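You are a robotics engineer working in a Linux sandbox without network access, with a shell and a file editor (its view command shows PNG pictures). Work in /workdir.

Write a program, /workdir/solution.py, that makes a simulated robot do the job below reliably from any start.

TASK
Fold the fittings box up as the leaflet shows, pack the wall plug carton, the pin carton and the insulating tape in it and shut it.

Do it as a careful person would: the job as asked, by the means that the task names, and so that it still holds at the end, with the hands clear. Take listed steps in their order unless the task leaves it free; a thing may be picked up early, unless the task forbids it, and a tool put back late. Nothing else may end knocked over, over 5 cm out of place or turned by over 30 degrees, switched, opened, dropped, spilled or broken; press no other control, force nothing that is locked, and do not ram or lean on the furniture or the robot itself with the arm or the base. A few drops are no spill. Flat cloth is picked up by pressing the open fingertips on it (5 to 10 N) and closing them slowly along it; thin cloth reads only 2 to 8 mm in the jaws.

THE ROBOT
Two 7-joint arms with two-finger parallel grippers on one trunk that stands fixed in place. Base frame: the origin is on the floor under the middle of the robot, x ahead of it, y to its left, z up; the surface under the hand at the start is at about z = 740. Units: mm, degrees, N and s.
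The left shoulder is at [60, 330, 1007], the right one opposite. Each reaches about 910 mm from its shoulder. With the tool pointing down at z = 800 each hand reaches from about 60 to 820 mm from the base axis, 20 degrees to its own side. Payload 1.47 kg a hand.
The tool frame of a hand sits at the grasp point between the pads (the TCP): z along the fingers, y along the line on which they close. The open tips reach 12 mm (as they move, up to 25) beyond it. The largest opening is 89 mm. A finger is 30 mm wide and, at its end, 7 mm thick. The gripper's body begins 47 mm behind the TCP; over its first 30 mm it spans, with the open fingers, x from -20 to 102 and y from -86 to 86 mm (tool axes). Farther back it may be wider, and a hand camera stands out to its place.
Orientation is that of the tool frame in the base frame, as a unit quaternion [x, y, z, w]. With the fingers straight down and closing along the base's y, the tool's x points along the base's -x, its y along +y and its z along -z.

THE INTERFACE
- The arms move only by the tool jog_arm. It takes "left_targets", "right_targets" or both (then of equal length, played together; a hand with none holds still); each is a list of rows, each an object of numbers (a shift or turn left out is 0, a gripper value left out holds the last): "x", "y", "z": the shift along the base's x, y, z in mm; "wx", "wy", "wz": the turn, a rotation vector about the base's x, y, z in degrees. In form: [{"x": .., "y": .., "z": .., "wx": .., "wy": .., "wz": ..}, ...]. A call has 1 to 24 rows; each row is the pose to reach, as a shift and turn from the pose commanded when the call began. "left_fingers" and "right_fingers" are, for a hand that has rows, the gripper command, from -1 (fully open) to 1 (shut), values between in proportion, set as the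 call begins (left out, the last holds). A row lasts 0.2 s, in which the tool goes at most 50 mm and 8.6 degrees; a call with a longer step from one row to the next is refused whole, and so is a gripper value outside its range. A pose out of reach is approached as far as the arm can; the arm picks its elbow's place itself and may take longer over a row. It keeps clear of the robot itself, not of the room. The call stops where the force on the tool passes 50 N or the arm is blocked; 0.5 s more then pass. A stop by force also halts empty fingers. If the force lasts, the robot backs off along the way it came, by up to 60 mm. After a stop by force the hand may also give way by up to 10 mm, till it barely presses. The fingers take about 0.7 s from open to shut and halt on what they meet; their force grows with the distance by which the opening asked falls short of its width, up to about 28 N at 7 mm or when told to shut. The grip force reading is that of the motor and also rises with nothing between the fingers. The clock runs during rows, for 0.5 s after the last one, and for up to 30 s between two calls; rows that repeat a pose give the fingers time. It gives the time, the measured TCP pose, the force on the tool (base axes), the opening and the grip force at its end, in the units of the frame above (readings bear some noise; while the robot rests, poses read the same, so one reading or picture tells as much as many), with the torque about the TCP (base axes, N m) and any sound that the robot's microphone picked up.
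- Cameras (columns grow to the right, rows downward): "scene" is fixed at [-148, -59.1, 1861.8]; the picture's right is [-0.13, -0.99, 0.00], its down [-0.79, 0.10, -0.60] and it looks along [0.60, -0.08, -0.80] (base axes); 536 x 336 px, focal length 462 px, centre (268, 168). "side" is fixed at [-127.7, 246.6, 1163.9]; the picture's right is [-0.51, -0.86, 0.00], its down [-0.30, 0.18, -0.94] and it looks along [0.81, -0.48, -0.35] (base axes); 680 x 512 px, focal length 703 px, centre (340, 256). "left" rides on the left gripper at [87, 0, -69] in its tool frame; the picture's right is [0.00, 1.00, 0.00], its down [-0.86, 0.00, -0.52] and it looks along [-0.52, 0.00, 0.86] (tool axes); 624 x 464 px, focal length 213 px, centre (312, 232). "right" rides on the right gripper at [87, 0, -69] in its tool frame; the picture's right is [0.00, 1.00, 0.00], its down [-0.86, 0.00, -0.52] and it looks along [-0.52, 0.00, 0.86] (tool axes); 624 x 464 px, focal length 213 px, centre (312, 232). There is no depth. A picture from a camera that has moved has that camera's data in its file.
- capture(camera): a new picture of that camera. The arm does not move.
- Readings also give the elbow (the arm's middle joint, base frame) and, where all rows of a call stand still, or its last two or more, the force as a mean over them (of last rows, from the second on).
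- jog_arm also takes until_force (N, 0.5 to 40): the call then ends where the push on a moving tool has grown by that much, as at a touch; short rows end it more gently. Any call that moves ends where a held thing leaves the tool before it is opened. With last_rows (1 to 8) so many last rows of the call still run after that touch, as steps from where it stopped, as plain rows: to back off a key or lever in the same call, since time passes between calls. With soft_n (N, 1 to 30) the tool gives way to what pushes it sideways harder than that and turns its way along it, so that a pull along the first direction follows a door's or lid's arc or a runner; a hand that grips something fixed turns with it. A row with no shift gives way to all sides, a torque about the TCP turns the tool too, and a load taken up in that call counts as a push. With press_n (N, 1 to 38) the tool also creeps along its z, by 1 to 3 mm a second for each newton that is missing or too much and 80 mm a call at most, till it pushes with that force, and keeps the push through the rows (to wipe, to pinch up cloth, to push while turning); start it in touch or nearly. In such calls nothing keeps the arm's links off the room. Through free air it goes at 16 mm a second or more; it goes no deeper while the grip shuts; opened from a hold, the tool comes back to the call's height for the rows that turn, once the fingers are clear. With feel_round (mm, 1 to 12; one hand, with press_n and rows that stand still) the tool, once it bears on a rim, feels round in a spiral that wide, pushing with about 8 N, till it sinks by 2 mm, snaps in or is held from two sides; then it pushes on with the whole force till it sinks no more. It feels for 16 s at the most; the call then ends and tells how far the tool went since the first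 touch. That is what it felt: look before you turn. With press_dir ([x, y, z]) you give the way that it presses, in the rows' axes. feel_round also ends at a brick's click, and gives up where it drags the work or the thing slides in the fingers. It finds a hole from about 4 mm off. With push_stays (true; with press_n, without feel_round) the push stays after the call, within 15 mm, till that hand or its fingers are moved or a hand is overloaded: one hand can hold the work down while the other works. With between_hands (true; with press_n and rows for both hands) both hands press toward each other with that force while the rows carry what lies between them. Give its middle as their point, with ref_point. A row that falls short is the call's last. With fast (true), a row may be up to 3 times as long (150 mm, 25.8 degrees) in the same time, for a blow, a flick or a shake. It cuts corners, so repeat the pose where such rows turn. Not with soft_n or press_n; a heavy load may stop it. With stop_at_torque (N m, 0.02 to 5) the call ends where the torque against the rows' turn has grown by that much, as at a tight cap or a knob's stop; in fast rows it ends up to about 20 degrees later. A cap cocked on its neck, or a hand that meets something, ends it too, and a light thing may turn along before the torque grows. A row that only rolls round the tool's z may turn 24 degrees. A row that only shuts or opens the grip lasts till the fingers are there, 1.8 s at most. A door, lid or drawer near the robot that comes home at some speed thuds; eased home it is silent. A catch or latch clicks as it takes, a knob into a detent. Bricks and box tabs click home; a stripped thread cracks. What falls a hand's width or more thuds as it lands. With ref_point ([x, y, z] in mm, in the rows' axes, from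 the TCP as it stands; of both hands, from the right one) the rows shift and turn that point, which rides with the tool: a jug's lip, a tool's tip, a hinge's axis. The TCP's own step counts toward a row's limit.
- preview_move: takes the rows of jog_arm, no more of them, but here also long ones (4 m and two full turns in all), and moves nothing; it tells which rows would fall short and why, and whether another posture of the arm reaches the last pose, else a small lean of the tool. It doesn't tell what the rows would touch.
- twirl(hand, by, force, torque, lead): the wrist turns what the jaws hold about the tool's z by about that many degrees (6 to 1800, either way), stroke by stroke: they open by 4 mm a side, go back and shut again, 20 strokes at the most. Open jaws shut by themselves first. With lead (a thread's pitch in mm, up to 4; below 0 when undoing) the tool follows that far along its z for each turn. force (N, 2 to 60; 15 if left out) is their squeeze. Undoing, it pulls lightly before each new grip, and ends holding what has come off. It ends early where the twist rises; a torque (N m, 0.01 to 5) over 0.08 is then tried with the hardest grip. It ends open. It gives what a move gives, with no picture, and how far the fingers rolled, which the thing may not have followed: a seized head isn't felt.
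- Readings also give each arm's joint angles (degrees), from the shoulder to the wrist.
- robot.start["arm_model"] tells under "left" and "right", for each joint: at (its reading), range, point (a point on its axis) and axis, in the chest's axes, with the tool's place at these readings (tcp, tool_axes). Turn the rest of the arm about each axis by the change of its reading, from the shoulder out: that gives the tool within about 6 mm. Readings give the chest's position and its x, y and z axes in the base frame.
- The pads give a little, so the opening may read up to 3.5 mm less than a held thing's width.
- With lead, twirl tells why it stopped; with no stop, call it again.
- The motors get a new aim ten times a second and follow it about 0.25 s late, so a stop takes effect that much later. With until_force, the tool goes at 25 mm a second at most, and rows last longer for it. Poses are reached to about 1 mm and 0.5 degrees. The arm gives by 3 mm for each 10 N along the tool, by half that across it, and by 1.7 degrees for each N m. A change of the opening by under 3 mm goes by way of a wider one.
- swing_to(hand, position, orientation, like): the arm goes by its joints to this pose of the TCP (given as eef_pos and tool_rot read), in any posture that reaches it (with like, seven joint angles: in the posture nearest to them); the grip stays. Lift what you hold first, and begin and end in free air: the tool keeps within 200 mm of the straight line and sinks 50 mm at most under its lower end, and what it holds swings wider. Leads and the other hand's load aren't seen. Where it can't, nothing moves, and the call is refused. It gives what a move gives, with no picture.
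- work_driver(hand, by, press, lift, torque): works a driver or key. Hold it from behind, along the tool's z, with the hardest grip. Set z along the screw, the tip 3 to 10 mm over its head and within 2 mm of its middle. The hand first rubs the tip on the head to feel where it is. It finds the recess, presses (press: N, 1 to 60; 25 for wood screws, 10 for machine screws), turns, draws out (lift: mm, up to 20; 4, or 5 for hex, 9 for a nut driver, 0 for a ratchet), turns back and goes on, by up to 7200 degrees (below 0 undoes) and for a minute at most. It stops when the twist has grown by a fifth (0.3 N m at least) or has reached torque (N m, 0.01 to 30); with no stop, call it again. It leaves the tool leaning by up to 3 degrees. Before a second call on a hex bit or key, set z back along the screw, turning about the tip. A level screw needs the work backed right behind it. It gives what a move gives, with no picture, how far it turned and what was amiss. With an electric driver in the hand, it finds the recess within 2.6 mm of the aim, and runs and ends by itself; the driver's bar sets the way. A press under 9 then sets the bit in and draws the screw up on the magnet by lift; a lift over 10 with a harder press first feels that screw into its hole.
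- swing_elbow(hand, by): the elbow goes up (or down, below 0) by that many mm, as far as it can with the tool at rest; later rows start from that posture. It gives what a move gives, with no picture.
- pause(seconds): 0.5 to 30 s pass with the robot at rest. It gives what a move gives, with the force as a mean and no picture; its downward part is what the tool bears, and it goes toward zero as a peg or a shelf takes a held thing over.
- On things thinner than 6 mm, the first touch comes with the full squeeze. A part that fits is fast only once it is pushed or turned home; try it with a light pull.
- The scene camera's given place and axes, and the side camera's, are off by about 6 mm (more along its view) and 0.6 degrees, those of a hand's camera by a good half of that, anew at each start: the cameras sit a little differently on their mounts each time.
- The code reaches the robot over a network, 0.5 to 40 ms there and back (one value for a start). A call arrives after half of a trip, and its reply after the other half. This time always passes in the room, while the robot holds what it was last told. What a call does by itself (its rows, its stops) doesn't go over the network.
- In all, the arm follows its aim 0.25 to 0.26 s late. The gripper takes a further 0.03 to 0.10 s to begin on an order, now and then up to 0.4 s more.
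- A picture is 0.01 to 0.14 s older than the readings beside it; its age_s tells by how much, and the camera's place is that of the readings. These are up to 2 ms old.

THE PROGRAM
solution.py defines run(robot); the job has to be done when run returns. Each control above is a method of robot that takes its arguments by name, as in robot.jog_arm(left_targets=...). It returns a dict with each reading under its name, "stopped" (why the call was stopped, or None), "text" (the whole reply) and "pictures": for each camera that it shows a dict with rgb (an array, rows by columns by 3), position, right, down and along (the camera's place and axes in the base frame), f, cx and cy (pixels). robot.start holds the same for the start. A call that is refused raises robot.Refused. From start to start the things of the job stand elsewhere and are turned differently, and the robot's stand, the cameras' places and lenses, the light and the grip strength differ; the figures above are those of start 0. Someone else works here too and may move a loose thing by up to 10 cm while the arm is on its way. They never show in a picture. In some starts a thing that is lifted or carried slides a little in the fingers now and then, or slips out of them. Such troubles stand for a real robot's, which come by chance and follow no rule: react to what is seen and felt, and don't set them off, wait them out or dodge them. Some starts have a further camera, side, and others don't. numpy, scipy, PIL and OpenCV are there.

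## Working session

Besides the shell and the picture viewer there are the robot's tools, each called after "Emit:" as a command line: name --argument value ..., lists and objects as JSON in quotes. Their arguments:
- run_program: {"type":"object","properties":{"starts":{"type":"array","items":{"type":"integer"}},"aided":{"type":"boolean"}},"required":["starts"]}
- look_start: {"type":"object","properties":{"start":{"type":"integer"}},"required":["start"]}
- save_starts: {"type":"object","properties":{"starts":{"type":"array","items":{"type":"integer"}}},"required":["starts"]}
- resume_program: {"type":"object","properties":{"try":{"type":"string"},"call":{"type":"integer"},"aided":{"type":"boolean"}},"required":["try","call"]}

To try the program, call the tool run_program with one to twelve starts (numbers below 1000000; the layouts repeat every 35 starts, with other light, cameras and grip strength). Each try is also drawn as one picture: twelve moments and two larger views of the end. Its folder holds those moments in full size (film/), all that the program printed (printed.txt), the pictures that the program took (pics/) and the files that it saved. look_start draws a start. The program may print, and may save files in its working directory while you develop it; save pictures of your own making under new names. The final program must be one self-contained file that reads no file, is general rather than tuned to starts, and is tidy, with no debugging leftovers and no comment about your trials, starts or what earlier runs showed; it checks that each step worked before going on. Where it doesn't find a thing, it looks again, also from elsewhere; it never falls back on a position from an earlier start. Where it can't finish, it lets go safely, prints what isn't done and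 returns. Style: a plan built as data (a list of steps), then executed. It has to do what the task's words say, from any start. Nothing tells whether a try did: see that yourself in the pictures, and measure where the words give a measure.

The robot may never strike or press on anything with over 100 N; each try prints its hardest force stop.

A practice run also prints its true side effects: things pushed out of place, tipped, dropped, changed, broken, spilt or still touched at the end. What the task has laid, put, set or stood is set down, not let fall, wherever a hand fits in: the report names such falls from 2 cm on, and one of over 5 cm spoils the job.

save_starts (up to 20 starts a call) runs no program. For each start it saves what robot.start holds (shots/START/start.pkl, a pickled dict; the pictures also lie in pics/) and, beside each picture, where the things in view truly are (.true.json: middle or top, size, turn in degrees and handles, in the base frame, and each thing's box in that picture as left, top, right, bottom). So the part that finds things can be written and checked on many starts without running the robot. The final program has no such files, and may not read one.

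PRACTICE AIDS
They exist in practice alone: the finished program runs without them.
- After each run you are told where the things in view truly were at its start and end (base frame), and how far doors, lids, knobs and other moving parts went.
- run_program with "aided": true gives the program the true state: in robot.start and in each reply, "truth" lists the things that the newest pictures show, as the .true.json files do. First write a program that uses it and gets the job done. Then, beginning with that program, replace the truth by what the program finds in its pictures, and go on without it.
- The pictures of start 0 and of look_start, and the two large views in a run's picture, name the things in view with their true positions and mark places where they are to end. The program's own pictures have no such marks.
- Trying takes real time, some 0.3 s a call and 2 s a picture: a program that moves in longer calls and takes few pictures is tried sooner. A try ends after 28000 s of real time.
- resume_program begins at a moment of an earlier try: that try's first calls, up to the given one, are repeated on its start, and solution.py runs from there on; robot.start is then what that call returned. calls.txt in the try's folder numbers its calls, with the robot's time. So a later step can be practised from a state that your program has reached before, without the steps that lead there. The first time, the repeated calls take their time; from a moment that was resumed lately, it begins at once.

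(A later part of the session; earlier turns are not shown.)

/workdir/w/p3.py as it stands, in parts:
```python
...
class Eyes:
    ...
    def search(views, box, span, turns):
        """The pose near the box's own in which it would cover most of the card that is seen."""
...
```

Emit:
run_program --starts '[99,101,102,103,104,121,124]' --aided true

```text
start 99: the program ran to its end; ended at 101 s after 56 calls; force stops 1, the hardest at 50 N; side effects: fit box is still touched; fit box back is still touched; picture: runs/057_start99/film.png
truly, at the start (base frame, mm): fittings box middle [494.0, -88.0, 741.0], turned -71.0 degrees; wall plug carton middle [442.0, 77.0, 751.0], turned -105.0 degrees; fittings box inside top [497.0, -86.0, 742.0], turned -71.0 degrees; pin carton middle [875.0, -199.0, 748.0], turned 18.0 degrees; insulating tape middle [553.0, 135.0, 748.0], turned -97.0 degrees; fittings box right inner wall middle [547.0, -242.0, 741.0], turned to -0.0 degrees (shut 90.0, open 0.0); fittings box right wall top middle [538.0, -216.0, 741.0], turned to -0.0 degrees (shut 90.0, open 0.0); fittings box right back ear middle [595.0, -158.0, 741.0], turned to 0.0 degrees (shut 90.0, open 0.0); fittings box right outer wall middle [528.0, -189.0, 741.0], turned to -0.0 degrees (shut 90.0, open 0.0); fittings box right lid wing middle [664.0, -126.0, 741.0], turned to 0.0 degrees (shut 90.0, open 0.0); fittings box right front ear middle [457.0, -205.0, 741.0], turned to -0.0 degrees (shut 90.0, open 0.0); fittings box left inner wall middle [440.0, 66.0, 741.0], turned to -0.0 degrees (shut 90.0, open 0.0); fittings box back wall middle [564.0, -63.0, 741.0], turned to -0.0 degrees (shut 90.0, open 0.0); fittings box left wall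 top middle [449.0, 40.0, 741.0], turned to -0.0 degrees (shut 90.0, open 0.0); fittings box lid middle [633.0, -39.0, 741.0], turned to -0.0 degrees (shut 90.0, open 0.0); fittings box front wall middle [423.0, -112.0, 741.0], turned to 0.0 degrees (shut 90.0, open 0.0)
truly, at the end (base frame, mm): fittings box middle [494.0, -198.0, 741.0], turned -44.0 degrees; wall plug carton middle [540.0, 240.0, 749.0], turned -131.0 degrees; fittings box inside top [496.0, -196.0, 742.0], turned -44.0 degrees; pin carton middle [875.0, -199.0, 748.0], turned 18.0 degrees; insulating tape middle [553.0, 135.0, 748.0], turned -97.0 degrees; fittings box back wall middle [545.0, -145.0, 741.0], turned to 0.0 degrees (shut 90.0, open 0.0); fittings box lid middle [596.0, -92.0, 741.0], turned to -0.0 degrees (shut 90.0, open 0.0); fittings box left back ear middle [473.0, -77.0, 741.0], turned to 1.3 degrees (shut 90.0, open 0.0); fittings box right back ear middle [615.0, -215.0, 741.0], turned to 0.8 degrees (shut 90.0, open 0.0); fittings box left outer wall middle [417.0, -124.0, 741.0], turned to 0.4 degrees (shut 90.0, open 0.0); fittings box right outer wall middle [570.0, -273.0, 741.0], turned to 0.1 degrees (shut 90.0, open 0.0); fittings box left lid wing middle [532.0, -28.0, 741.0], turned to 0.9 degrees (shut 90.0, open 0.0); fittings box right lid wing middle [663.0, -155.0, 741.0], turned to 0.4 degrees (shut 90.0, open 0.0); fittings box front wall middle [442.0, -252.0, 741.0], turned to -0.1 degrees (shut 90.0, open 0.0); fittings box left wall top middle [396.0, -104.0, 741.0], turned to -0.0 degrees (shut 90.0, open 0.0); fittings box right wall top middle [591.0, -293.0, 741.0], turned to 0.0 degrees (shut 90.0, open 0.0)
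truly, parts that move: fittings box right inner wall turns from 90 (shut) to 0 (open) degrees: -0 at the start, -0 to -0 on the way, -0 at the end; fittings box right wall top turns from 90 (shut) to 0 (open) degrees: -0 at the start, -0 to -0 on the way, 0 at the end; fittings box right back ear turns from 90 (shut) to 0 (open) degrees: 0 at the start, 0 to 0.8 on the way, 0.8 at the end; fittings box right outer wall turns from 90 (shut) to 0 (open) degrees: -0 at the start, -0 to 0.1 on the way, 0.1 at the end; fittings box right lid wing turns from 90 (shut) to 0 (open) degrees: 0 at the start, 0 to 0.4 on the way, 0.4 at the end; fittings box right front ear turns from 90 (shut) to 0 (open) degrees: -0 at the start, -0 to 0.2 on the way, 0.1 at the end; fittings box left inner wall turns from 90 (shut) to 0 (open) degrees: -0 at the start, -0 to -0 on the way, 0 at the end; fittings box back wall turns from 90 (shut) to 0 (open) degrees: -0 at the start, -0 to -0 on the way, 0 at the end
FAILED 3 slide the blank to the edge [56]: stopped in row 1 (right hand): the force on the tool passed its limit at 50 N (the readings are from after the stop); the commanded pose is now the measured one

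start 101: the program ran to its end; ended at 121 s after 83 calls; force stops 0; side effects: none; picture: runs/057_start101/film.png
truly, at the start (base frame, mm): fittings box middle [603.0, -82.0, 741.0], turned -10.0 degrees; wall plug carton middle [604.0, 256.0, 749.0], turned -70.0 degrees; fittings box inside top [604.0, -78.0, 742.0], turned -10.0 degrees; pin carton middle [816.0, -307.0, 748.0], turned 113.0 degrees; insulating tape middle [515.0, 186.0, 748.0], turned -5.0 degrees; fittings box left inner wall middle [442.0, -55.0, 741.0], turned to -0.0 degrees (shut 90.0, open 0.0); fittings box left lid wing middle [538.0, 80.0, 741.0], turned to 0.0 degrees (shut 90.0, open 0.0); fittings box left wall top middle [470.0, -59.0, 741.0], turned to -0.0 degrees (shut 90.0, open 0.0); fittings box left front ear middle [493.0, -137.0, 741.0], turned to -0.0 degrees (shut 90.0, open 0.0); fittings box left outer wall middle [497.0, -64.0, 741.0], turned to -0.0 degrees (shut 90.0, open 0.0); fittings box left back ear middle [518.0, 6.0, 741.0], turned to 0.0 degrees (shut 90.0, open 0.0); fittings box tuck flap middle [640.0, 133.0, 741.0], turned to -0.0 degrees (shut 90.0, open 0.0); fittings box lid middle [628.0, 63.0, 741.0], turned to -0.0 degrees (shut 90.0, open 0.0); fittings box front wall middle [590.0, -155.0, 741.0], turned to 0.0 degrees (shut 90.0, open 0.0); fittings box back wall middle [616.0, -9.0, 741.0], turned to -0.0 degrees (shut 90.0, open 0.0)
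truly, at the end (base frame, mm): fittings box middle [564.0, -196.0, 741.0], turned -38.0 degrees; wall plug carton middle [604.0, 256.0, 749.0], turned -70.0 degrees; fittings box inside top [566.0, -193.0, 742.0], turned -38.0 degrees; pin carton middle [816.0, -307.0, 748.0], turned 113.0 degrees; insulating tape middle [515.0, 186.0, 748.0], turned -5.0 degrees; fittings box back wall middle [609.0, -137.0, 741.0], turned to 0.1 degrees (shut 90.0, open 0.0); fittings box lid middle [654.0, -79.0, 741.0], turned to -0.0 degrees (shut 90.0, open 0.0); fittings box left back ear middle [530.0, -78.0, 741.0], turned to 1.3 degrees (shut 90.0, open 0.0); fittings box right back ear middle [687.0, -199.0, 741.0], turned to 0.6 degrees (shut 90.0, open 0.0); fittings box left outer wall middle [479.0, -131.0, 741.0], turned to 0.4 degrees (shut 90.0, open 0.0); fittings box right outer wall middle [648.0, -262.0, 741.0], turned to -0.0 degrees (shut 90.0, open 0.0); fittings box front wall middle [518.0, -255.0, 741.0], turned to 0.2 degrees (shut 90.0, open 0.0); fittings box left lid wing middle [582.0, -22.0, 741.0], turned to 0.5 degrees (shut 90.0, open 0.0); fittings box right lid wing middle [727.0, -134.0, 741.0], turned to 0.4 degrees (shut 90.0, open 0.0); fittings box left wall top middle [457.0, -113.0, 741.0], turned to 0.0 degrees (shut 90.0, open 0.0); fittings box right wall top middle [671.0, -279.0, 741.0], turned to -0.0 degrees (shut 90.0, open 0.0)
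truly, parts that move: fittings box left inner wall turns from 90 (shut) to 0 (open) degrees: -0 at the start, -0 to -0 on the way, -0 at the end; fittings box left lid wing turns from 90 (shut) to 0 (open) degrees: 0 at the start, 0 to 0.5 on the way, 0.5 at the end; fittings box left wall top turns from 90 (shut) to 0 (open) degrees: -0 at the start, -0 to -0 on the way, 0 at the end; fittings box left front ear turns from 90 (shut) to 0 (open) degrees: -0 at the start, -0 to -0 on the way, 0 at the end; fittings box left outer wall turns from 90 (shut) to 0 (open) degrees: -0 at the start, -0 to 0.4 on the way, 0.4 at the end; fittings box left back ear turns from 90 (shut) to 0 (open) degrees: 0 at the start, 0 to 1.3 on the way, 1.3 at the end; fittings box tuck flap turns from 90 (shut) to 0 (open) degrees: -0 at the start, -0 to -0 on the way, -0 at the end; fittings box lid turns from 90 (shut) to 0 (open) degrees: -0 at the start, -0.1 to 0.1 on the way, -0 at the end
FAILED 3 slide the blank to the edge [83]: the blank does not slide

start 102: the program ran to its end; ended at 563 s after 328 calls; force stops 0; side effects: none; picture: runs/057_start102/film.png
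truly, at the start (base frame, mm): fittings box middle [569.0, -141.0, 741.0], turned -33.0 degrees; wall plug carton middle [540.0, 140.0, 749.0], turned 54.0 degrees; fittings box inside top [571.0, -138.0, 742.0], turned -33.0 degrees; pin carton middle [868.0, -277.0, 748.0], turned 163.0 degrees; insulating tape middle [473.0, 81.0, 748.0], turned 66.0 degrees; fittings box front wall middle [529.0, -204.0, 741.0], turned to 0.0 degrees (shut 90.0, open 0.0); fittings box left front ear middle [446.0, -149.0, 741.0], turned to -0.0 degrees (shut 90.0, open 0.0); fittings box right front ear middle [613.0, -256.0, 741.0], turned to -0.0 degrees (shut 90.0, open 0.0); fittings box left lid wing middle [572.0, 34.0, 741.0], turned to 0.0 degrees (shut 90.0, open 0.0); fittings box left back ear middle [525.0, -26.0, 741.0], turned to 0.0 degrees (shut 90.0, open 0.0); fittings box left outer wall middle [479.0, -83.0, 741.0], turned to -0.0 degrees (shut 90.0, open 0.0); fittings box left inner wall middle [432.0, -53.0, 741.0], turned to -0.0 degrees (shut 90.0, open 0.0); fittings box left wall top middle [455.0, -68.0, 741.0], turned to -0.0 degrees (shut 90.0, open 0.0); fittings box right outer wall middle [659.0, -199.0, 741.0], turned to -0.0 degrees (shut 90.0, open 0.0); fittings box right wall top middle [682.0, -215.0, 741.0], turned to -0.0 degrees (shut 90.0, open 0.0); fittings box back wall middle [609.0, -79.0, 741.0], turned to -0.0 degrees (shut 90.0, open 0.0)
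truly, at the end (base frame, mm): fittings box middle [484.0, -72.0, 741.0], turned -71.0 degrees; wall plug carton middle [471.0, -47.0, 751.0], turned 20.0 degrees; fittings box inside top [487.0, -70.0, 742.0], turned -71.0 degrees; pin carton middle [490.0, -102.0, 750.0], turned -161.0 degrees; insulating tape middle [479.0, -51.0, 768.0], turned 103.0 degrees; fittings box right wall top middle [509.0, -146.0, 793.0], turned to 94.7 degrees (shut 90.0, open 0.0); fittings box right front ear middle [482.0, -155.0, 766.0], turned to 89.4 degrees (shut 90.0, open 0.0); fittings box right outer wall middle [510.0, -148.0, 767.0], turned to 89.5 degrees (shut 90.0, open 0.0); fittings box right lid wing middle [506.0, -138.0, 772.0], turned to 95.6 degrees (shut 90.0, open 0.0); fittings box right inner wall middle [508.0, -143.0, 767.0], turned to 84.4 degrees (shut 90.0, open 0.0); fittings box right back ear middle [535.0, -137.0, 765.0], turned to 89.4 degrees (shut 90.0, open 0.0); fittings box front wall middle [436.0, -88.0, 767.0], turned to 87.0 degrees (shut 90.0, open 0.0); fittings box tuck flap middle [439.0, -87.0, 766.0], turned to 88.5 degrees (shut 90.0, open 0.0); fittings box lid middle [483.0, -72.0, 791.0], turned to 91.0 degrees (shut 90.0, open 0.0)
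truly, parts that move: fittings box front wall turns from 90 (shut) to 0 (open) degrees: 0 at the start, -0.7 to 89.6 on the way, 87 at the end; fittings box left front ear turns from 90 (shut) to 0 (open) degrees: -0 at the start, -0 to 163.8 on the way, 89.4 at the end; fittings box right front ear turns from 90 (shut) to 0 (open) degrees: -0 at the start, -0 to 164.6 on the way, 89.4 at the end; fittings box left lid wing turns from 90 (shut) to 0 (open) degrees: 0 at the start, -0.5 to 163.5 on the way, 95.1 at the end; fittings box left back ear turns from 90 (shut) to 0 (open) degrees: 0 at the start, 0 to 161.7 on the way, 89.4 at the end; fittings box left outer wall turns from 90 (shut) to 0 (open) degrees: -0 at the start, -0 to 90.6 on the way, 89.5 at the end; fittings box left inner wall turns from 90 (shut) to 0 (open) degrees: -0 at the start, -0.1 to 105.7 on the way, 83.9 at the end; fittings box left wall top turns from 90 (shut) to 0 (open) degrees: -0 at the start, -0 to 102.6 on the way, 95.3 at the end
END BW=92? FW=87 LLG=95? L=91 RLG=96 TF=88 | [0 1 1] 0 tilt 0

start 103: the program ran to its end; ended at 573 s after 324 calls; force stops 0; side effects: none; picture: runs/057_start103/film.png
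truly, at the start (base frame, mm): fittings box middle [572.0, -180.0, 741.0], turned -69.0 degrees; wall plug carton middle [557.0, 70.0, 749.0], turned -67.0 degrees; fittings box inside top [576.0, -179.0, 742.0], turned -69.0 degrees; pin carton middle [782.0, -298.0, 748.0], turned -169.0 degrees; insulating tape middle [379.0, -79.0, 748.0], turned 86.0 degrees; fittings box left inner wall middle [513.0, -28.0, 741.0], turned to -0.0 degrees (shut 90.0, open 0.0); fittings box left wall top middle [523.0, -54.0, 741.0], turned to -0.0 degrees (shut 90.0, open 0.0); fittings box left outer wall middle [533.0, -80.0, 741.0], turned to -0.0 degrees (shut 90.0, open 0.0); fittings box left back ear middle [604.0, -61.0, 741.0], turned to 0.0 degrees (shut 90.0, open 0.0); fittings box left lid wing middle [678.0, -41.0, 741.0], turned to 0.0 degrees (shut 90.0, open 0.0); fittings box front wall middle [503.0, -207.0, 741.0], turned to 0.0 degrees (shut 90.0, open 0.0); fittings box left front ear middle [468.0, -114.0, 741.0], turned to -0.0 degrees (shut 90.0, open 0.0); fittings box right front ear middle [540.0, -299.0, 741.0], turned to -0.0 degrees (shut 90.0, open 0.0); box leaflet middle [832.0, 40.0, 873.0], turned -45.0 degrees; fittings box back wall middle [641.0, -153.0, 741.0], turned to -0.0 degrees (shut 90.0, open 0.0); fittings box lid middle [710.0, -127.0, 741.0], turned to -0.0 degrees (shut 90.0, open 0.0)
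truly, at the end (base frame, mm): fittings box middle [472.0, -94.0, 741.0], turned -73.0 degrees; wall plug carton middle [458.0, -67.0, 751.0], turned -163.0 degrees; fittings box inside top [476.0, -93.0, 742.0], turned -73.0 degrees; pin carton middle [474.0, -125.0, 750.0], turned -163.0 degrees; insulating tape middle [465.0, -72.0, 768.0], turned 7.0 degrees; fittings box right wall top middle [494.0, -169.0, 793.0], turned to 94.0 degrees (shut 90.0, open 0.0); fittings box right front ear middle [466.0, -177.0, 767.0], turned to 89.4 degrees (shut 90.0, open 0.0); fittings box right outer wall middle [495.0, -171.0, 767.0], turned to 89.5 degrees (shut 90.0, open 0.0); fittings box right lid wing middle [492.0, -161.0, 772.0], turned to 96.4 degrees (shut 90.0, open 0.0); fittings box right inner wall middle [494.0, -166.0, 767.0], turned to 85.2 degrees (shut 90.0, open 0.0); fittings box right back ear middle [520.0, -161.0, 765.0], turned to 89.4 degrees (shut 90.0, open 0.0); fittings box front wall middle [424.0, -108.0, 767.0], turned to 86.4 degrees (shut 90.0, open 0.0); fittings box tuck flap middle [427.0, -107.0, 766.0], turned to 88.5 degrees (shut 90.0, open 0.0); fittings box lid middle [472.0, -94.0, 791.0], turned to 91.0 degrees (shut 90.0, open 0.0); fittings box back wall middle [518.0, -80.0, 767.0], turned to 91.5 degrees (shut 90.0, open 0.0)
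truly, parts that move: fittings box left inner wall turns from 90 (shut) to 0 (open) degrees: -0 at the start, -0.1 to 107.8 on the way, 86.4 at the end; fittings box left wall top turns from 90 (shut) to 0 (open) degrees: -0 at the start, -0 to 101.7 on the way, 92.8 at the end; fittings box left outer wall turns from 90 (shut) to 0 (open) degrees: -0 at the start, -0.1 to 90.8 on the way, 89.5 at the end; fittings box left back ear turns from 90 (shut) to 0 (open) degrees: 0 at the start, 0 to 159 on the way, 89.4 at the end; fittings box left lid wing turns from 90 (shut) to 0 (open) degrees: 0 at the start, -0.8 to 159.9 on the way, 92.4 at the end; fittings box front wall turns from 90 (shut) to 0 (open) degrees: 0 at the start, -0.6 to 89.9 on the way, 86.4 at the end; fittings box left front ear turns from 90 (shut) to 0 (open) degrees: -0 at the start, -0 to 165.9 on the way, 89.4 at the end; fittings box right front ear turns from 90 (shut) to 0 (open) degrees: -0 at the start, -0 to 163.7 on the way, 89.4 at the end
END BW=92 FW=86 LLG=92? L=91 RLG=96 TF=88 | [ 1 -1  1] 1 tilt 0

start 104: the program ran to its end; ended at 542 s after 308 calls; force stops 0; side effects: none; picture: runs/057_start104/film.png
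truly, at the start (base frame, mm): fittings box middle [516.0, -188.0, 741.0], turned -58.0 degrees; wall plug carton middle [509.0, 18.0, 749.0], turned 131.0 degrees; fittings box inside top [519.0, -186.0, 742.0], turned -58.0 degrees; pin carton middle [780.0, -250.0, 748.0], turned -180.0 degrees; insulating tape middle [494.0, 154.0, 748.0], turned -97.0 degrees; fittings box front wall middle [453.0, -227.0, 741.0], turned to 0.0 degrees (shut 90.0, open 0.0); fittings box left inner wall middle [431.0, -49.0, 741.0], turned to -0.0 degrees (shut 90.0, open 0.0); fittings box left front ear middle [402.0, -142.0, 741.0], turned to -0.0 degrees (shut 90.0, open 0.0); fittings box right front ear middle [506.0, -311.0, 741.0], turned to -0.0 degrees (shut 90.0, open 0.0); fittings box left wall top middle [445.0, -73.0, 741.0], turned to -0.0 degrees (shut 90.0, open 0.0); fittings box left back ear middle [526.0, -66.0, 741.0], turned to 0.0 degrees (shut 90.0, open 0.0); fittings box left lid wing middle [595.0, -32.0, 741.0], turned to 0.0 degrees (shut 90.0, open 0.0); fittings box left outer wall middle [460.0, -97.0, 741.0], turned to -0.0 degrees (shut 90.0, open 0.0); fittings box right outer wall middle [572.0, -280.0, 741.0], turned to -0.0 degrees (shut 90.0, open 0.0); fittings box right wall top middle [587.0, -304.0, 741.0], turned to -0.0 degrees (shut 90.0, open 0.0); fittings box right inner wall middle [601.0, -327.0, 741.0], turned to -0.0 degrees (shut 90.0, open 0.0)
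truly, at the end (base frame, mm): fittings box middle [451.0, -108.0, 741.0], turned -69.0 degrees; wall plug carton middle [438.0, -81.0, 751.0], turned -159.0 degrees; fittings box inside top [454.0, -107.0, 742.0], turned -69.0 degrees; pin carton middle [459.0, -139.0, 750.0], turned -159.0 degrees; insulating tape middle [447.0, -87.0, 768.0], turned -112.0 degrees; fittings box right wall top middle [479.0, -182.0, 793.0], turned to 94.6 degrees (shut 90.0, open 0.0); fittings box right front ear middle [452.0, -192.0, 766.0], turned to 89.4 degrees (shut 90.0, open 0.0); fittings box right outer wall middle [480.0, -184.0, 767.0], turned to 89.5 degrees (shut 90.0, open 0.0); fittings box right lid wing middle [476.0, -174.0, 772.0], turned to 96.7 degrees (shut 90.0, open 0.0); fittings box right inner wall middle [478.0, -179.0, 767.0], turned to 84.6 degrees (shut 90.0, open 0.0); fittings box right back ear middle [504.0, -172.0, 765.0], turned to 89.4 degrees (shut 90.0, open 0.0); fittings box front wall middle [404.0, -126.0, 767.0], turned to 87.4 degrees (shut 90.0, open 0.0); fittings box tuck flap middle [407.0, -125.0, 766.0], turned to 88.5 degrees (shut 90.0, open 0.0); fittings box lid middle [450.0, -108.0, 791.0], turned to 91.0 degrees (shut 90.0, open 0.0); fittings box back wall middle [495.0, -91.0, 767.0], turned to 91.5 degrees (shut 90.0, open 0.0); fittings box left wall top middle [422.0, -35.0, 793.0], turned to 92.9 degrees (shut 90.0, open 0.0)
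truly, parts that move: fittings box front wall turns from 90 (shut) to 0 (open) degrees: 0 at the start, -0.6 to 89.8 on the way, 87.4 at the end; fittings box left inner wall turns from 90 (shut) to 0 (open) degrees: -0 at the start, -0 to 107.4 on the way, 86.3 at the end; fittings box left front ear turns from 90 (shut) to 0 (open) degrees: -0 at the start, -0 to 162.2 on the way, 89.4 at the end; fittings box right front ear turns from 90 (shut) to 0 (open) degrees: -0 at the start, -0 to 164.2 on the way, 89.4 at the end; fittings box left wall top turns from 90 (shut) to 0 (open) degrees: -0 at the start, -0 to 103 on the way, 92.9 at the end; fittings box left back ear turns from 90 (shut) to 0 (open) degrees: 0 at the start, 0 to 159.7 on the way, 89.4 at the end; fittings box left lid wing turns from 90 (shut) to 0 (open) degrees: 0 at the start, -0.5 to 165.2 on the way, 95.3 at the end; fittings box left outer wall turns from 90 (shut) to 0 (open) degrees: -0 at the start, -0 to 90.6 on the way, 89.5 at the end
END BW=92 FW=87 LLG=95? L=91 RLG=97 TF=88 | [0 1 1] -0 tilt 0

start 121: the program ran to its end; ended at 619 s after 356 calls; force stops 0; side effects: none; picture: runs/057_start121/film.png
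truly, at the start (base frame, mm): fittings box middle [519.0, -115.0, 741.0], turned -56.0 degrees; wall plug carton middle [481.0, 120.0, 749.0], turned -86.0 degrees; fittings box inside top [522.0, -112.0, 742.0], turned -56.0 degrees; pin carton middle [897.0, -170.0, 748.0], turned 75.0 degrees; insulating tape middle [524.0, 208.0, 748.0], turned 75.0 degrees; fittings box right front ear middle [515.0, -238.0, 741.0], turned to -0.0 degrees (shut 90.0, open 0.0); fittings box front wall middle [458.0, -156.0, 741.0], turned to 0.0 degrees (shut 90.0, open 0.0); fittings box right outer wall middle [579.0, -203.0, 741.0], turned to -0.0 degrees (shut 90.0, open 0.0); fittings box right wall top middle [595.0, -227.0, 741.0], turned to -0.0 degrees (shut 90.0, open 0.0); fittings box left lid wing middle [591.0, 45.0, 741.0], turned to 0.0 degrees (shut 90.0, open 0.0); fittings box right inner wall middle [611.0, -249.0, 741.0], turned to -0.0 degrees (shut 90.0, open 0.0); fittings box left back ear middle [523.0, 8.0, 741.0], turned to 0.0 degrees (shut 90.0, open 0.0); box leaflet middle [832.0, 111.0, 873.0], turned -45.0 degrees; fittings box right back ear middle [635.0, -156.0, 741.0], turned to 0.0 degrees (shut 90.0, open 0.0); fittings box left front ear middle [403.0, -74.0, 741.0], turned to -0.0 degrees (shut 90.0, open 0.0); fittings box back wall middle [581.0, -73.0, 741.0], turned to -0.0 degrees (shut 90.0, open 0.0)
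truly, at the end (base frame, mm): fittings box middle [489.0, -61.0, 741.0], turned -70.0 degrees; wall plug carton middle [475.0, -34.0, 751.0], turned -158.0 degrees; fittings box inside top [492.0, -60.0, 742.0], turned -70.0 degrees; pin carton middle [491.0, -93.0, 750.0], turned 21.0 degrees; insulating tape middle [482.0, -41.0, 768.0], turned 80.0 degrees; fittings box right wall top middle [516.0, -135.0, 793.0], turned to 94.6 degrees (shut 90.0, open 0.0); fittings box right front ear middle [489.0, -145.0, 766.0], turned to 89.4 degrees (shut 90.0, open 0.0); fittings box right outer wall middle [517.0, -137.0, 767.0], turned to 89.5 degrees (shut 90.0, open 0.0); fittings box right lid wing middle [513.0, -127.0, 772.0], turned to 96.4 degrees (shut 90.0, open 0.0); fittings box right inner wall middle [515.0, -132.0, 767.0], turned to 84.5 degrees (shut 90.0, open 0.0); fittings box right back ear middle [541.0, -125.0, 765.0], turned to 89.4 degrees (shut 90.0, open 0.0); fittings box front wall middle [442.0, -79.0, 767.0], turned to 86.8 degrees (shut 90.0, open 0.0); fittings box tuck flap middle [445.0, -78.0, 766.0], turned to 88.5 degrees (shut 90.0, open 0.0); fittings box lid middle [488.0, -61.0, 791.0], turned to 91.0 degrees (shut 90.0, open 0.0)
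truly, parts that move: fittings box right front ear turns from 90 (shut) to 0 (open) degrees: -0 at the start, -0 to 162.9 on the way, 89.4 at the end; fittings box front wall turns from 90 (shut) to 0 (open) degrees: 0 at the start, -0.7 to 89.3 on the way, 86.8 at the end; fittings box right outer wall turns from 90 (shut) to 0 (open) degrees: -0 at the start, -1.7 to 90.6 on the way, 89.5 at the end; fittings box right wall top turns from 90 (shut) to 0 (open) degrees: -0 at the start, -0 to 102.9 on the way, 94.6 at the end; fittings box left lid wing turns from 90 (shut) to 0 (open) degrees: 0 at the start, -0.9 to 163.9 on the way, 95.4 at the end; fittings box right inner wall turns from 90 (shut) to 0 (open) degrees: -0 at the start, -0 to 105.1 on the way, 84.5 at the end; fittings box left back ear turns from 90 (shut) to 0 (open) degrees: 0 at the start, 0 to 159.4 on the way, 89.4 at the end; fittings box right back ear turns from 90 (shut) to 0 (open) degrees: 0 at the start, -0.4 to 172 on the way, 89.4 at the end
END BW=92? FW=87 LLG=95? L=91 RLG=96 TF=88 | [ 1 -2  1] -1 tilt 0

start 124: the program ran to its end; ended at 638 s after 380 calls; force stops 0; side effects: none; picture: runs/057_start124/film.png
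truly, at the start (base frame, mm): fittings box middle [539.0, -199.0, 741.0], turned -24.0 degrees; wall plug carton middle [465.0, 35.0, 749.0], turned 36.0 degrees; fittings box inside top [541.0, -195.0, 742.0], turned -24.0 degrees; pin carton middle [863.0, -334.0, 748.0], turned 10.0 degrees; insulating tape middle [540.0, 124.0, 748.0], turned 103.0 degrees; fittings box left front ear middle [419.0, -225.0, 741.0], turned to -0.0 degrees (shut 90.0, open 0.0); fittings box front wall middle [509.0, -267.0, 741.0], turned to 0.0 degrees (shut 90.0, open 0.0); fittings box left lid wing middle [516.0, -26.0, 741.0], turned to 0.0 degrees (shut 90.0, open 0.0); fittings box left outer wall middle [441.0, -155.0, 741.0], turned to -0.0 degrees (shut 90.0, open 0.0); fittings box left wall top middle [415.0, -144.0, 741.0], turned to -0.0 degrees (shut 90.0, open 0.0); fittings box left inner wall middle [390.0, -133.0, 741.0], turned to -0.0 degrees (shut 90.0, open 0.0); fittings box right front ear middle [600.0, -306.0, 741.0], turned to -0.0 degrees (shut 90.0, open 0.0); fittings box left back ear middle [478.0, -92.0, 741.0], turned to 0.0 degrees (shut 90.0, open 0.0); fittings box tuck flap middle [628.0, 0.0, 741.0], turned to -0.0 degrees (shut 90.0, open 0.0); fittings box right outer wall middle [637.0, -242.0, 741.0], turned to -0.0 degrees (shut 90.0, open 0.0); fittings box lid middle [599.0, -64.0, 741.0], turned to -0.0 degrees (shut 90.0, open 0.0)
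truly, at the end (base frame, mm): fittings box middle [463.0, -105.0, 741.0], turned -75.0 degrees; wall plug carton middle [453.0, -74.0, 751.0], turned 15.0 degrees; fittings box inside top [466.0, -104.0, 742.0], turned -75.0 degrees; pin carton middle [471.0, -133.0, 750.0], turned 16.0 degrees; insulating tape middle [462.0, -86.0, 768.0], turned 134.0 degrees; fittings box right wall top middle [484.0, -181.0, 793.0], turned to 94.4 degrees (shut 90.0, open 0.0); fittings box right front ear middle [455.0, -189.0, 767.0], turned to 89.4 degrees (shut 90.0, open 0.0); fittings box right outer wall middle [484.0, -183.0, 767.0], turned to 89.5 degrees (shut 90.0, open 0.0); fittings box right lid wing middle [481.0, -173.0, 772.0], turned to 96.0 degrees (shut 90.0, open 0.0); fittings box right inner wall middle [483.0, -178.0, 767.0], turned to 84.8 degrees (shut 90.0, open 0.0); fittings box right back ear middle [510.0, -173.0, 765.0], turned to 89.4 degrees (shut 90.0, open 0.0); fittings box front wall middle [414.0, -118.0, 767.0], turned to 85.8 degrees (shut 90.0, open 0.0); fittings box lid middle [462.0, -105.0, 791.0], turned to 91.0 degrees (shut 90.0, open 0.0); fittings box tuck flap middle [417.0, -117.0, 766.0], turned to 88.4 degrees (shut 90.0, open 0.0); fittings box back wall middle [509.0, -92.0, 767.0], turned to 91.5 degrees (shut 90.0, open 0.0)
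truly, parts that move: fittings box left front ear turns from 90 (shut) to 0 (open) degrees: -0 at the start, -0 to 162.6 on the way, 89.4 at the end; fittings box front wall turns from 90 (shut) to 0 (open) degrees: 0 at the start, -0.7 to 89.6 on the way, 85.8 at the end; fittings box left lid wing turns from 90 (shut) to 0 (open) degrees: 0 at the start, -1 to 166.3 on the way, 96 at the end; fittings box left outer wall turns from 90 (shut) to 0 (open) degrees: -0 at the start, -0 to 91.1 on the way, 89.5 at the end; fittings box left wall top turns from 90 (shut) to 0 (open) degrees: -0 at the start, -0 to 101 on the way, 92.7 at the end; fittings box left inner wall turns from 90 (shut) to 0 (open) degrees: -0 at the start, -0 to 105.8 on the way, 86.5 at the end; fittings box right front ear turns from 90 (shut) to 0 (open) degrees: -0 at the start, -0 to 159.1 on the way, 89.4 at the end; fittings box left back ear turns from 90 (shut) to 0 (open) degrees: 0 at the start, 0 to 164.3 on the way, 89.4 at the end
END BW=92 FW=86 LLG=96? L=91 RLG=96 TF=88 | [1 0 1] 0 tilt 0
```

```bash
cd /workdir; for s in 99 101; do echo "=== $s"; cut -c1-260 runs/057_start$s/log.txt | tail -32; done; python3 - <<'E'
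import re
for s,n in ((99,14),(101,46)):
    for l in open(f'/workdir/runs/057_start{s}/full.txt').readlines()[-n:]:
        m=re.match(r'(\d+ \w+ \d+).*\|(.*?)tilt.* r: (.*?w[\d.]+)',l); print(m.group(1),m.group(2),m.group(3))
    print()
E
```

```text
=== 99
== 0 find the box and the things [0] t=0 real=0 
   offsets [0.53, -4.2, -4.3, -0.65, 0.06, -0.45] [-0.17, -1.98, 8.56, 0.3, 0.38, -0.5] table [251.2  15.5] -45.13 leaflet [110.  381.8] wall [0.6 0.7] 1 z11 t0 pin  [ 2.9 -0.1] 1 z8 t0 insu [ 0.7 -0.7] 0 z8 t0
== 1 choose where to work [15] t=28 real=23  | [ 0 -1  1] -0 tilt 0
   W [472.2 -94.7] -74 C [472.2 -64.7] -70 edge 320.0
== 2 clear the blank's way [15] t=28 real=44  | [ 0 -1  1] -0 tilt 0
   shift [23] wall seen 0 true 0 dz 2 tilt 0
   take [23] left tilt 0 180 [ 91. 180.] True 43.2 wall [-1.3  0.8] 0 z11 t0
   set_down [28] [ 45. 365.] True wall [1.7 1.1] -0 z9 t0
== 3 slide the blank to the edge [29] t=66 real=96  | [ 0 -1  1] -0 tilt 0
   see [34] found 0.91 moved [0.4 0.6] -0.3 fw -0 bw 0 lid 0 :  | [ 0 -1  1] 0 tilt 0
   [38] stopped: stopped in row 3 (right hand): the held thing left the tool; the commanded pose is now the 63.1 66.4
   see [42] found 0.93 moved [ 50.4 -34. ] 9.8 fw 0 bw 0 lid 0 :  | [ 0 -1  1] 0 tilt 0
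   [46] stopped: stopped in row 3 (right hand): the held thing left the tool; the commanded pose is now the 63.1 66.8
   see [50] found 0.88 moved [ 51.1 -29.8] 9.9 fw 0 bw 0 lid 0 :  | [ 0 -1  1] 0 tilt 0
   [53] stopped: stopped in row 2 (right hand): the held thing left the tool; the commanded pose is now the 63.1 66.4
   [55] stopped: stopped in row 1 (right hand): the force on the tool passed its limit at 50 N (the reading 63.1 66.4
FAILED stopped in row 1 (right hand): the force on the tool passed its limit at 50 N (the readings are from after the stop); the commanded pose is now the measured one [ -8 -27  -4 132  -2  75 -12] [ 12  26   8 121  -7  34 -21]  | [ 4 17  1] 7 tilt 0
=== 101
== 0 find the box and the things [0] t=0 real=0 
   offsets [0.32, -2.83, -6.08, 0.09, 0.35, 0.02] [1.0, -0.91, 1.82, -0.02, -0.05, 0.29] table [287.5  47.4] -45.29 leaflet [140. 383.] wall [-1.3  0.8] 0 z9 t0 pin  [ 0.2 -0.3] -2 z8 t0 insu [-0.6  0.1] 0 z8 t0
== 1 choose where to work [15] t=28 real=30  | [1 1 1] -0 tilt 0
   W [487.4 -49.3] -74 C [502.4 -34.3] -74 edge 360.0
== 2 clear the blank's way [15] t=28 real=48  | [1 1 1] -0 tilt 0
== 3 slide the blank to the edge [15] t=28 real=48  | [1 1 1] -0 tilt 0
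   see [19] found 0.96 moved [-0.4 -0.6] -0.0 fw -0 bw 0 lid 0 :  | [1 2 1] -0 tilt 0
   [22] stopped: stopped in row 3 (right hand): the held thing left the tool; the commanded pose is now the 0.0 66.0
   see [27] found 0.91 moved [-11.2 -95.2] -15.8 fw -0 bw 0 lid 0 :  | [1 2 1] -0 tilt 0
   [31] stopped: stopped in row 2 (right hand): the held thing left the tool; the commanded pose is now the 0.0 65.9
   see [35] found 0.89 moved [ -2.6 -22.8] -9.4 fw -0 bw 0 lid 0 :  | [1 2 1] -0 tilt 0
   [39] stopped: stopped in row 3 (right hand): the held thing left the tool; the commanded pose is now the 0.0 66.4
   see [43] found 0.91 moved [ 0.9 -2. ] -1.0 fw -0 bw 0 lid 0 :  | [1 2 1] -0 tilt 0
   [47] stopped: stopped in row 3 (right hand): the held thing left the tool; the commanded pose is now the 0.0 66.6
   see [51] found 0.90 moved [-0.1 -0.8] -0.5 fw -0 bw 0 lid 0 :  | [1 2 1] 0 tilt 0
   [55] stopped: stopped in row 3 (right hand): the held thing left the tool; the commanded pose is now the 0.0 66.5
   see [59] found 0.90 moved [ 0.2 -0.1] -0.3 fw -0 bw 0 lid 0 :  | [1 2 1] -0 tilt 0
   [63] stopped: stopped in row 3 (right hand): the held thing left the tool; the commanded pose is now the 0.0 66.4
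   see [67] found 0.89 moved [-0.1  0.3] -0.4 fw -0 bw 0 lid 0 :  | [1 1 1] 0 tilt 0
   [71] stopped: stopped in row 3 (right hand): the held thing left the tool; the commanded pose is now the 0.0 66.4
   see [75] found 0.89 moved [-0.3 -0.2] -0.4 fw -0 bw 0 lid 0 :  | [1 2 1] 0 tilt 0
   [79] stopped: stopped in row 3 (right hand): the held thing left the tool; the commanded pose is now the 0.0 66.5
   see [83] found 0.88 moved [0.2 0.4] -0.2 fw -0 bw 0 lid 0 :  | [1 3 1] -0 tilt 0
FAILED the blank does not slide [ -8 -27  -5 132  -2  75 -11] [ 39  19 -25  91   8  72 148]  | [1 3 1] -0 tilt 0
41 pause 84  [ 51 -34   1] 10  [ 532. -156.  987.] F[ 0.  0. -0.] w66.1
43 jog_arm 86  [ 0 -1  1] 0  [ 533. -117.  771.] F[ 0.  0. -1.] w66.5
44 jog_arm 88  [-1  0  1] 0  [ 534. -117.  761.] F[-3. -2. 13.] w68.1
45 jog_arm 89  [ 50 -29   1] 10  [ 534. -179.  761.] F[-0.  3. 10.] w67.7
46 jog_arm 90  [ 51 -31   1] 10  [ 534. -181.  792.] F[1. 1. 4.] w66.8
47 pause 91  [ 51 -31   1] 10  [ 530. -183.  786.] F[-0. -0. -0.] w65.8
48 jog_arm 93  [ 51 -31   1] 10  [ 532. -158.  987.] F[ 0.  0. -1.] w65.8
49 pause 94  [ 51 -31   1] 10  [ 532. -158.  987.] F[-0. -0. -0.] w65.8
51 jog_arm 96  [ 0 -1  1] 0  [ 526. -169.  772.] F[0. 0. 1.] w65.8
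52 jog_arm 97  [-1  0  1] -1  [ 525. -169.  761.] F[-4. -2. 12.] w67.6
53 jog_arm 98  [4 9 1] 4  [ 530. -165.  762.] F[ 2. -2.  3.] w66.4
54 pause 99  [3 9 1] 4  [ 530. -164.  762.] F[-1. -1.  3.] w66.4
55 jog_arm 100  [ 4 17  1] 7  [ 534. -156.  762.] F[ 0. -0.  2.] w66.4
56 pause 101  [ 4 17  1] 7  [ 534. -156.  762.] F[ 0. -0.  3.] w66.4

31 jog_arm 59  [ -1 -21   1] -9  [ 594. -164.  777.] F[2. 1. 6.] w65.9
32 pause 60  [ -1 -21   1] -9  [ 592. -164.  768.] F[-0. -0. -0.] w65.9
33 jog_arm 62  [ -1 -21   1] -9  [ 595. -155.  988.] F[ 1.  0. -0.] w65.9
34 pause 63  [ -1 -21   1] -9  [ 595. -154.  987.] F[ 0. -0.  0.] w65.9
36 jog_arm 65  [1 2 1] -0  [ 596. -145.  771.] F[ 0.  0. -0.] w65.9
37 jog_arm 66  [2 2 1] -0  [ 598. -145.  761.] F[-3. -0. 12.] w67.4
38 jog_arm 67  [2 1 1] -1  [ 597. -156.  761.] F[-1.  2. 11.] w67.1
39 jog_arm 68  [2 0 1] -1  [ 597. -159.  784.] F[0. 1. 3.] w66.4
40 pause 69  [2 0 1] -1  [ 593. -160.  777.] F[ 0.  0. -0.] w65.8
41 jog_arm 71  [2 0 1] -1  [ 596. -153.  987.] F[0. 0. 0.] w65.8
42 pause 72  [2 0 1] -1  [ 596. -153.  986.] F[-0.  0.  0.] w65.8
44 jog_arm 74  [1 2 1] -0  [ 597. -148.  771.] F[ 0. -0.  0.] w65.8
45 jog_arm 76  [2 3 1] -0  [ 598. -149.  761.] F[-2. -1. 12.] w67.8
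46 jog_arm 77  [1 3 1] -0  [ 597. -155.  761.] F[ 2.  2. 10.] w67.5
47 jog_arm 78  [0 2 1] -0  [ 596. -158.  783.] F[ 1. -0.  3.] w66.6
48 pause 79  [0 2 1] -0  [ 592. -159.  777.] F[ 0.  0. -0.] w66.1
49 jog_arm 81  [0 2 1] -0  [ 595. -156.  988.] F[-1. -0. -0.] w66.1
50 pause 82  [0 2 1] -0  [ 595. -156.  988.] F[ 0.  0. -0.] w66.1
52 jog_arm 84  [1 2 1] 0  [ 597. -149.  772.] F[ 0. -1. -1.] w66.1
53 jog_arm 85  [1 3 1] -1  [ 598. -149.  761.] F[-2. -1. 10.] w67.1
54 jog_arm 86  [1 3 1] -1  [ 598. -155.  761.] F[-1.  2. 10.] w67.1
55 jog_arm 87  [1 2 1] -1  [ 598. -158.  792.] F[1. 0. 2.] w66.5
56 pause 88  [1 2 1] -1  [ 594. -158.  787.] F[-0. -0.  0.] w66.0
57 jog_arm 90  [1 2 1] -1  [ 595. -155.  986.] F[-1.  0.  0.] w66.0
58 pause 92  [1 2 1] -1  [ 595. -155.  986.] F[-0.  0. -0.] w66.0
60 jog_arm 94  [1 2 1] -0  [ 597. -150.  773.] F[-0. -0.  1.] w66.0
61 jog_arm 96  [1 3 1] -0  [ 598. -150.  761.] F[-3. -2. 10.] w67.2
62 jog_arm 96  [1 3 1] -0  [ 597. -155.  762.] F[1. 0. 9.] w66.7
63 jog_arm 98  [1 2 1] -0  [ 598. -157.  796.] F[ 1. -0.  4.] w66.4
64 pause 98  [1 2 1] -0  [ 595. -158.  789.] F[-0.  0.  0.] w66.1
65 jog_arm 101  [1 2 1] -0  [ 596. -155.  986.] F[-0. -0. -0.] w66.1
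66 pause 102  [1 2 1] -0  [ 596. -155.  986.] F[0. 0. 0.] w66.1
68 jog_arm 104  [1 1 1] 0  [ 597. -150.  772.] F[ 0. -0.  0.] w66.1
69 jog_arm 105  [1 3 1] 0  [ 598. -150.  761.] F[-3. -2. 13.] w67.5
70 jog_arm 106  [1 3 1] 0  [ 598. -155.  761.] F[ 0.  2. 10.] w67.3
71 jog_arm 107  [1 1 1] 0  [ 595. -157.  782.] F[1. 0. 4.] w66.4
72 pause 108  [1 1 1] 0  [ 593. -158.  776.] F[ 0. -0.  0.] w66.1
73 jog_arm 110  [1 1 1] 0  [ 596. -155.  988.] F[ 0. -0.  0.] w66.1
74 pause 111  [1 1 1] 0  [ 596. -155.  987.] F[0. 0. 0.] w66.1
76 jog_arm 114  [1 2 1] 0  [ 598. -150.  773.] F[ 0. -1.  0.] w66.1
77 jog_arm 115  [2 3 1] 0  [ 598. -151.  761.] F[-4. -2.  9.] w67.0
78 jog_arm 116  [2 3 1] -1  [ 596. -156.  761.] F[2. 1. 8.] w67.0
79 jog_arm 117  [2 3 1] -1  [ 598. -158.  797.] F[1. 1. 2.] w66.5
80 pause 118  [2 3 1] -1  [ 594. -159.  791.] F[-0.  0.  0.] w66.0
81 jog_arm 120  [2 3 1] -1  [ 596. -155.  988.] F[ 1. -0. -1.] w66.0
82 pause 121  [2 3 1] -1  [ 596. -155.  988.] F[ 0. -0.  0.] w66.0
```

```bash
cd /workdir; cat > w/t20.py <<'E'
import re,glob,sys,numpy as np
for d in sorted(sum((glob.glob(f'/workdir/runs/{r}_start*') for r in sys.argv[1:]),[])):
    log=open(d+'/log.txt').read()
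    m=re.search(r'== 3 .*?\[(\d+)\](.*?)(== 4 .*?\[(\d+)\]|FAILED|END)',log,re.S)
    if not m: continue
    a,b=int(m.group(1)),int(m.group(4) or 999)
    rows=[]
    for l in open(d+'/full.txt'):
        n=int(l.split()[0])
        if a<n<=b:
            box=re.search(r'\| \[(.*?)\] (\S+)',l); hs=re.findall(r'[lr]: \[(.*?)\] F\[(.*?)\]',l)
            h=min(hs,key=lambda h:float(h[0].split()[2]))
            rows.append((n,np.array(h[0].split(),float),np.array(h[1].split(),float),np.array(box.group(1).split(),float),float(box.group(2))))
    out=[];st=None
    for i,r in enumerate(rows):
        if st is None and r[1][2]<765: st=r;last=r
        elif st is not None and r[1][2]<765: last=r
        elif st is not None:
            yaw=np.radians(r[4]-st[4]); mv=r[3][:2]-st[3][:2]+60*np.array([-np.sin(yaw),np.cos(yaw)-1])
            out.append(f"{np.linalg.norm(last[1][:2]-st[1][:2]):.0f}>{np.linalg.norm(mv):.0f} ({r[4]-st[4]:.0f}d {st[2][2]:.0f}N)"); st=None
    print(d[14:],' | '.join(out))
E
python3 w/t20.py 052 053 055 056 057
```

```text
052_start71 70>48 (-2d 11N) | 35>24 (0d 11N)
052_start73 109>59 (-3d 4N) | 85>47 (-7d 8N) | 8>7 (-1d 10N)
052_start74 91>74 (-8d 11N) | 22>18 (-6d 14N)
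052_start75 124>78 (15d 10N) | 76>53 (14d 9N)
052_start76 83>65 (11d 11N) | 23>20 (7d 14N)
052_start79 96>63 (12d 11N)
053_start109 87>63 (-9d 12N) | 37>32 (-6d 10N)
053_start114 97>73 (18d 10N) | 45>41 (13d 11N) | 11>9 (4d 14N)
053_start81 79>53 (-2d 11N) | 43>29 (-3d 11N)
053_start82 93>73 (16d 12N) | 37>32 (12d 11N)
053_start84 96>71 (9d 13N) | 35>23 (7d 13N)
055_start1000 125>84 (11d 9N) | 66>42 (7d 8N)
055_start1016 73>58 (-2d 10N) | 18>11 (0d 11N)
055_start80 94>63 (-9d 9N) | 42>27 (-7d 9N) | 6>4 (-1d 9N)
055_start85 112>65 (12d 9N) | 79>62 (13d 12N)
055_start86 83>58 (5d 6N) | 38>24 (4d 12N)
055_start88 93>67 (2d 12N) | 35>19 (1d 12N)
056_start89 
056_start92 90>62 (-13d 8N) | 48>31 (-8d 8N) | 6>1 (-1d 13N) | 4>0 (0d 12N) | 3>2 (0d 12N)
056_start93 156>115 (-12d 11N) | 60>38 (-3d 12N) | 16>11 (-2d 10N)
056_start94 117>84 (6d 8N) | 52>38 (7d 12N)
056_start97 77>86 (4d 11N)
056_start98 104>78 (7d 8N) | 40>38 (8d 12N)
057_start101 129>98 (-16d 9N) | 39>25 (-9d 10N) | 11>2 (-1d 12N) | 6>2 (0d 12N) | 6>1 (0d 10N) | 5>1 (0d 10N) | 5>2 (0d 13N) | 5>1 (-1d 9N)
057_start102 103>82 (-8d 10N) | 25>19 (-3d 11N)
057_start103 112>93 (12d 10N) | 31>22 (7d 14N)
057_start104 76>56 (7d 12N) | 32>22 (5d 11N)
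057_start121 85>57 (4d 11N) | 43>28 (5d 12N)
057_start124 86>88 (-13d 10N) | 1>0 (-1d 12N) | 5>2 (-1d 11N) | 2>0 (0d 12N) | 2>1 (-1d 14N)
057_start99 86>54 (10d 11N) | 62>52 (10d 13N)
```

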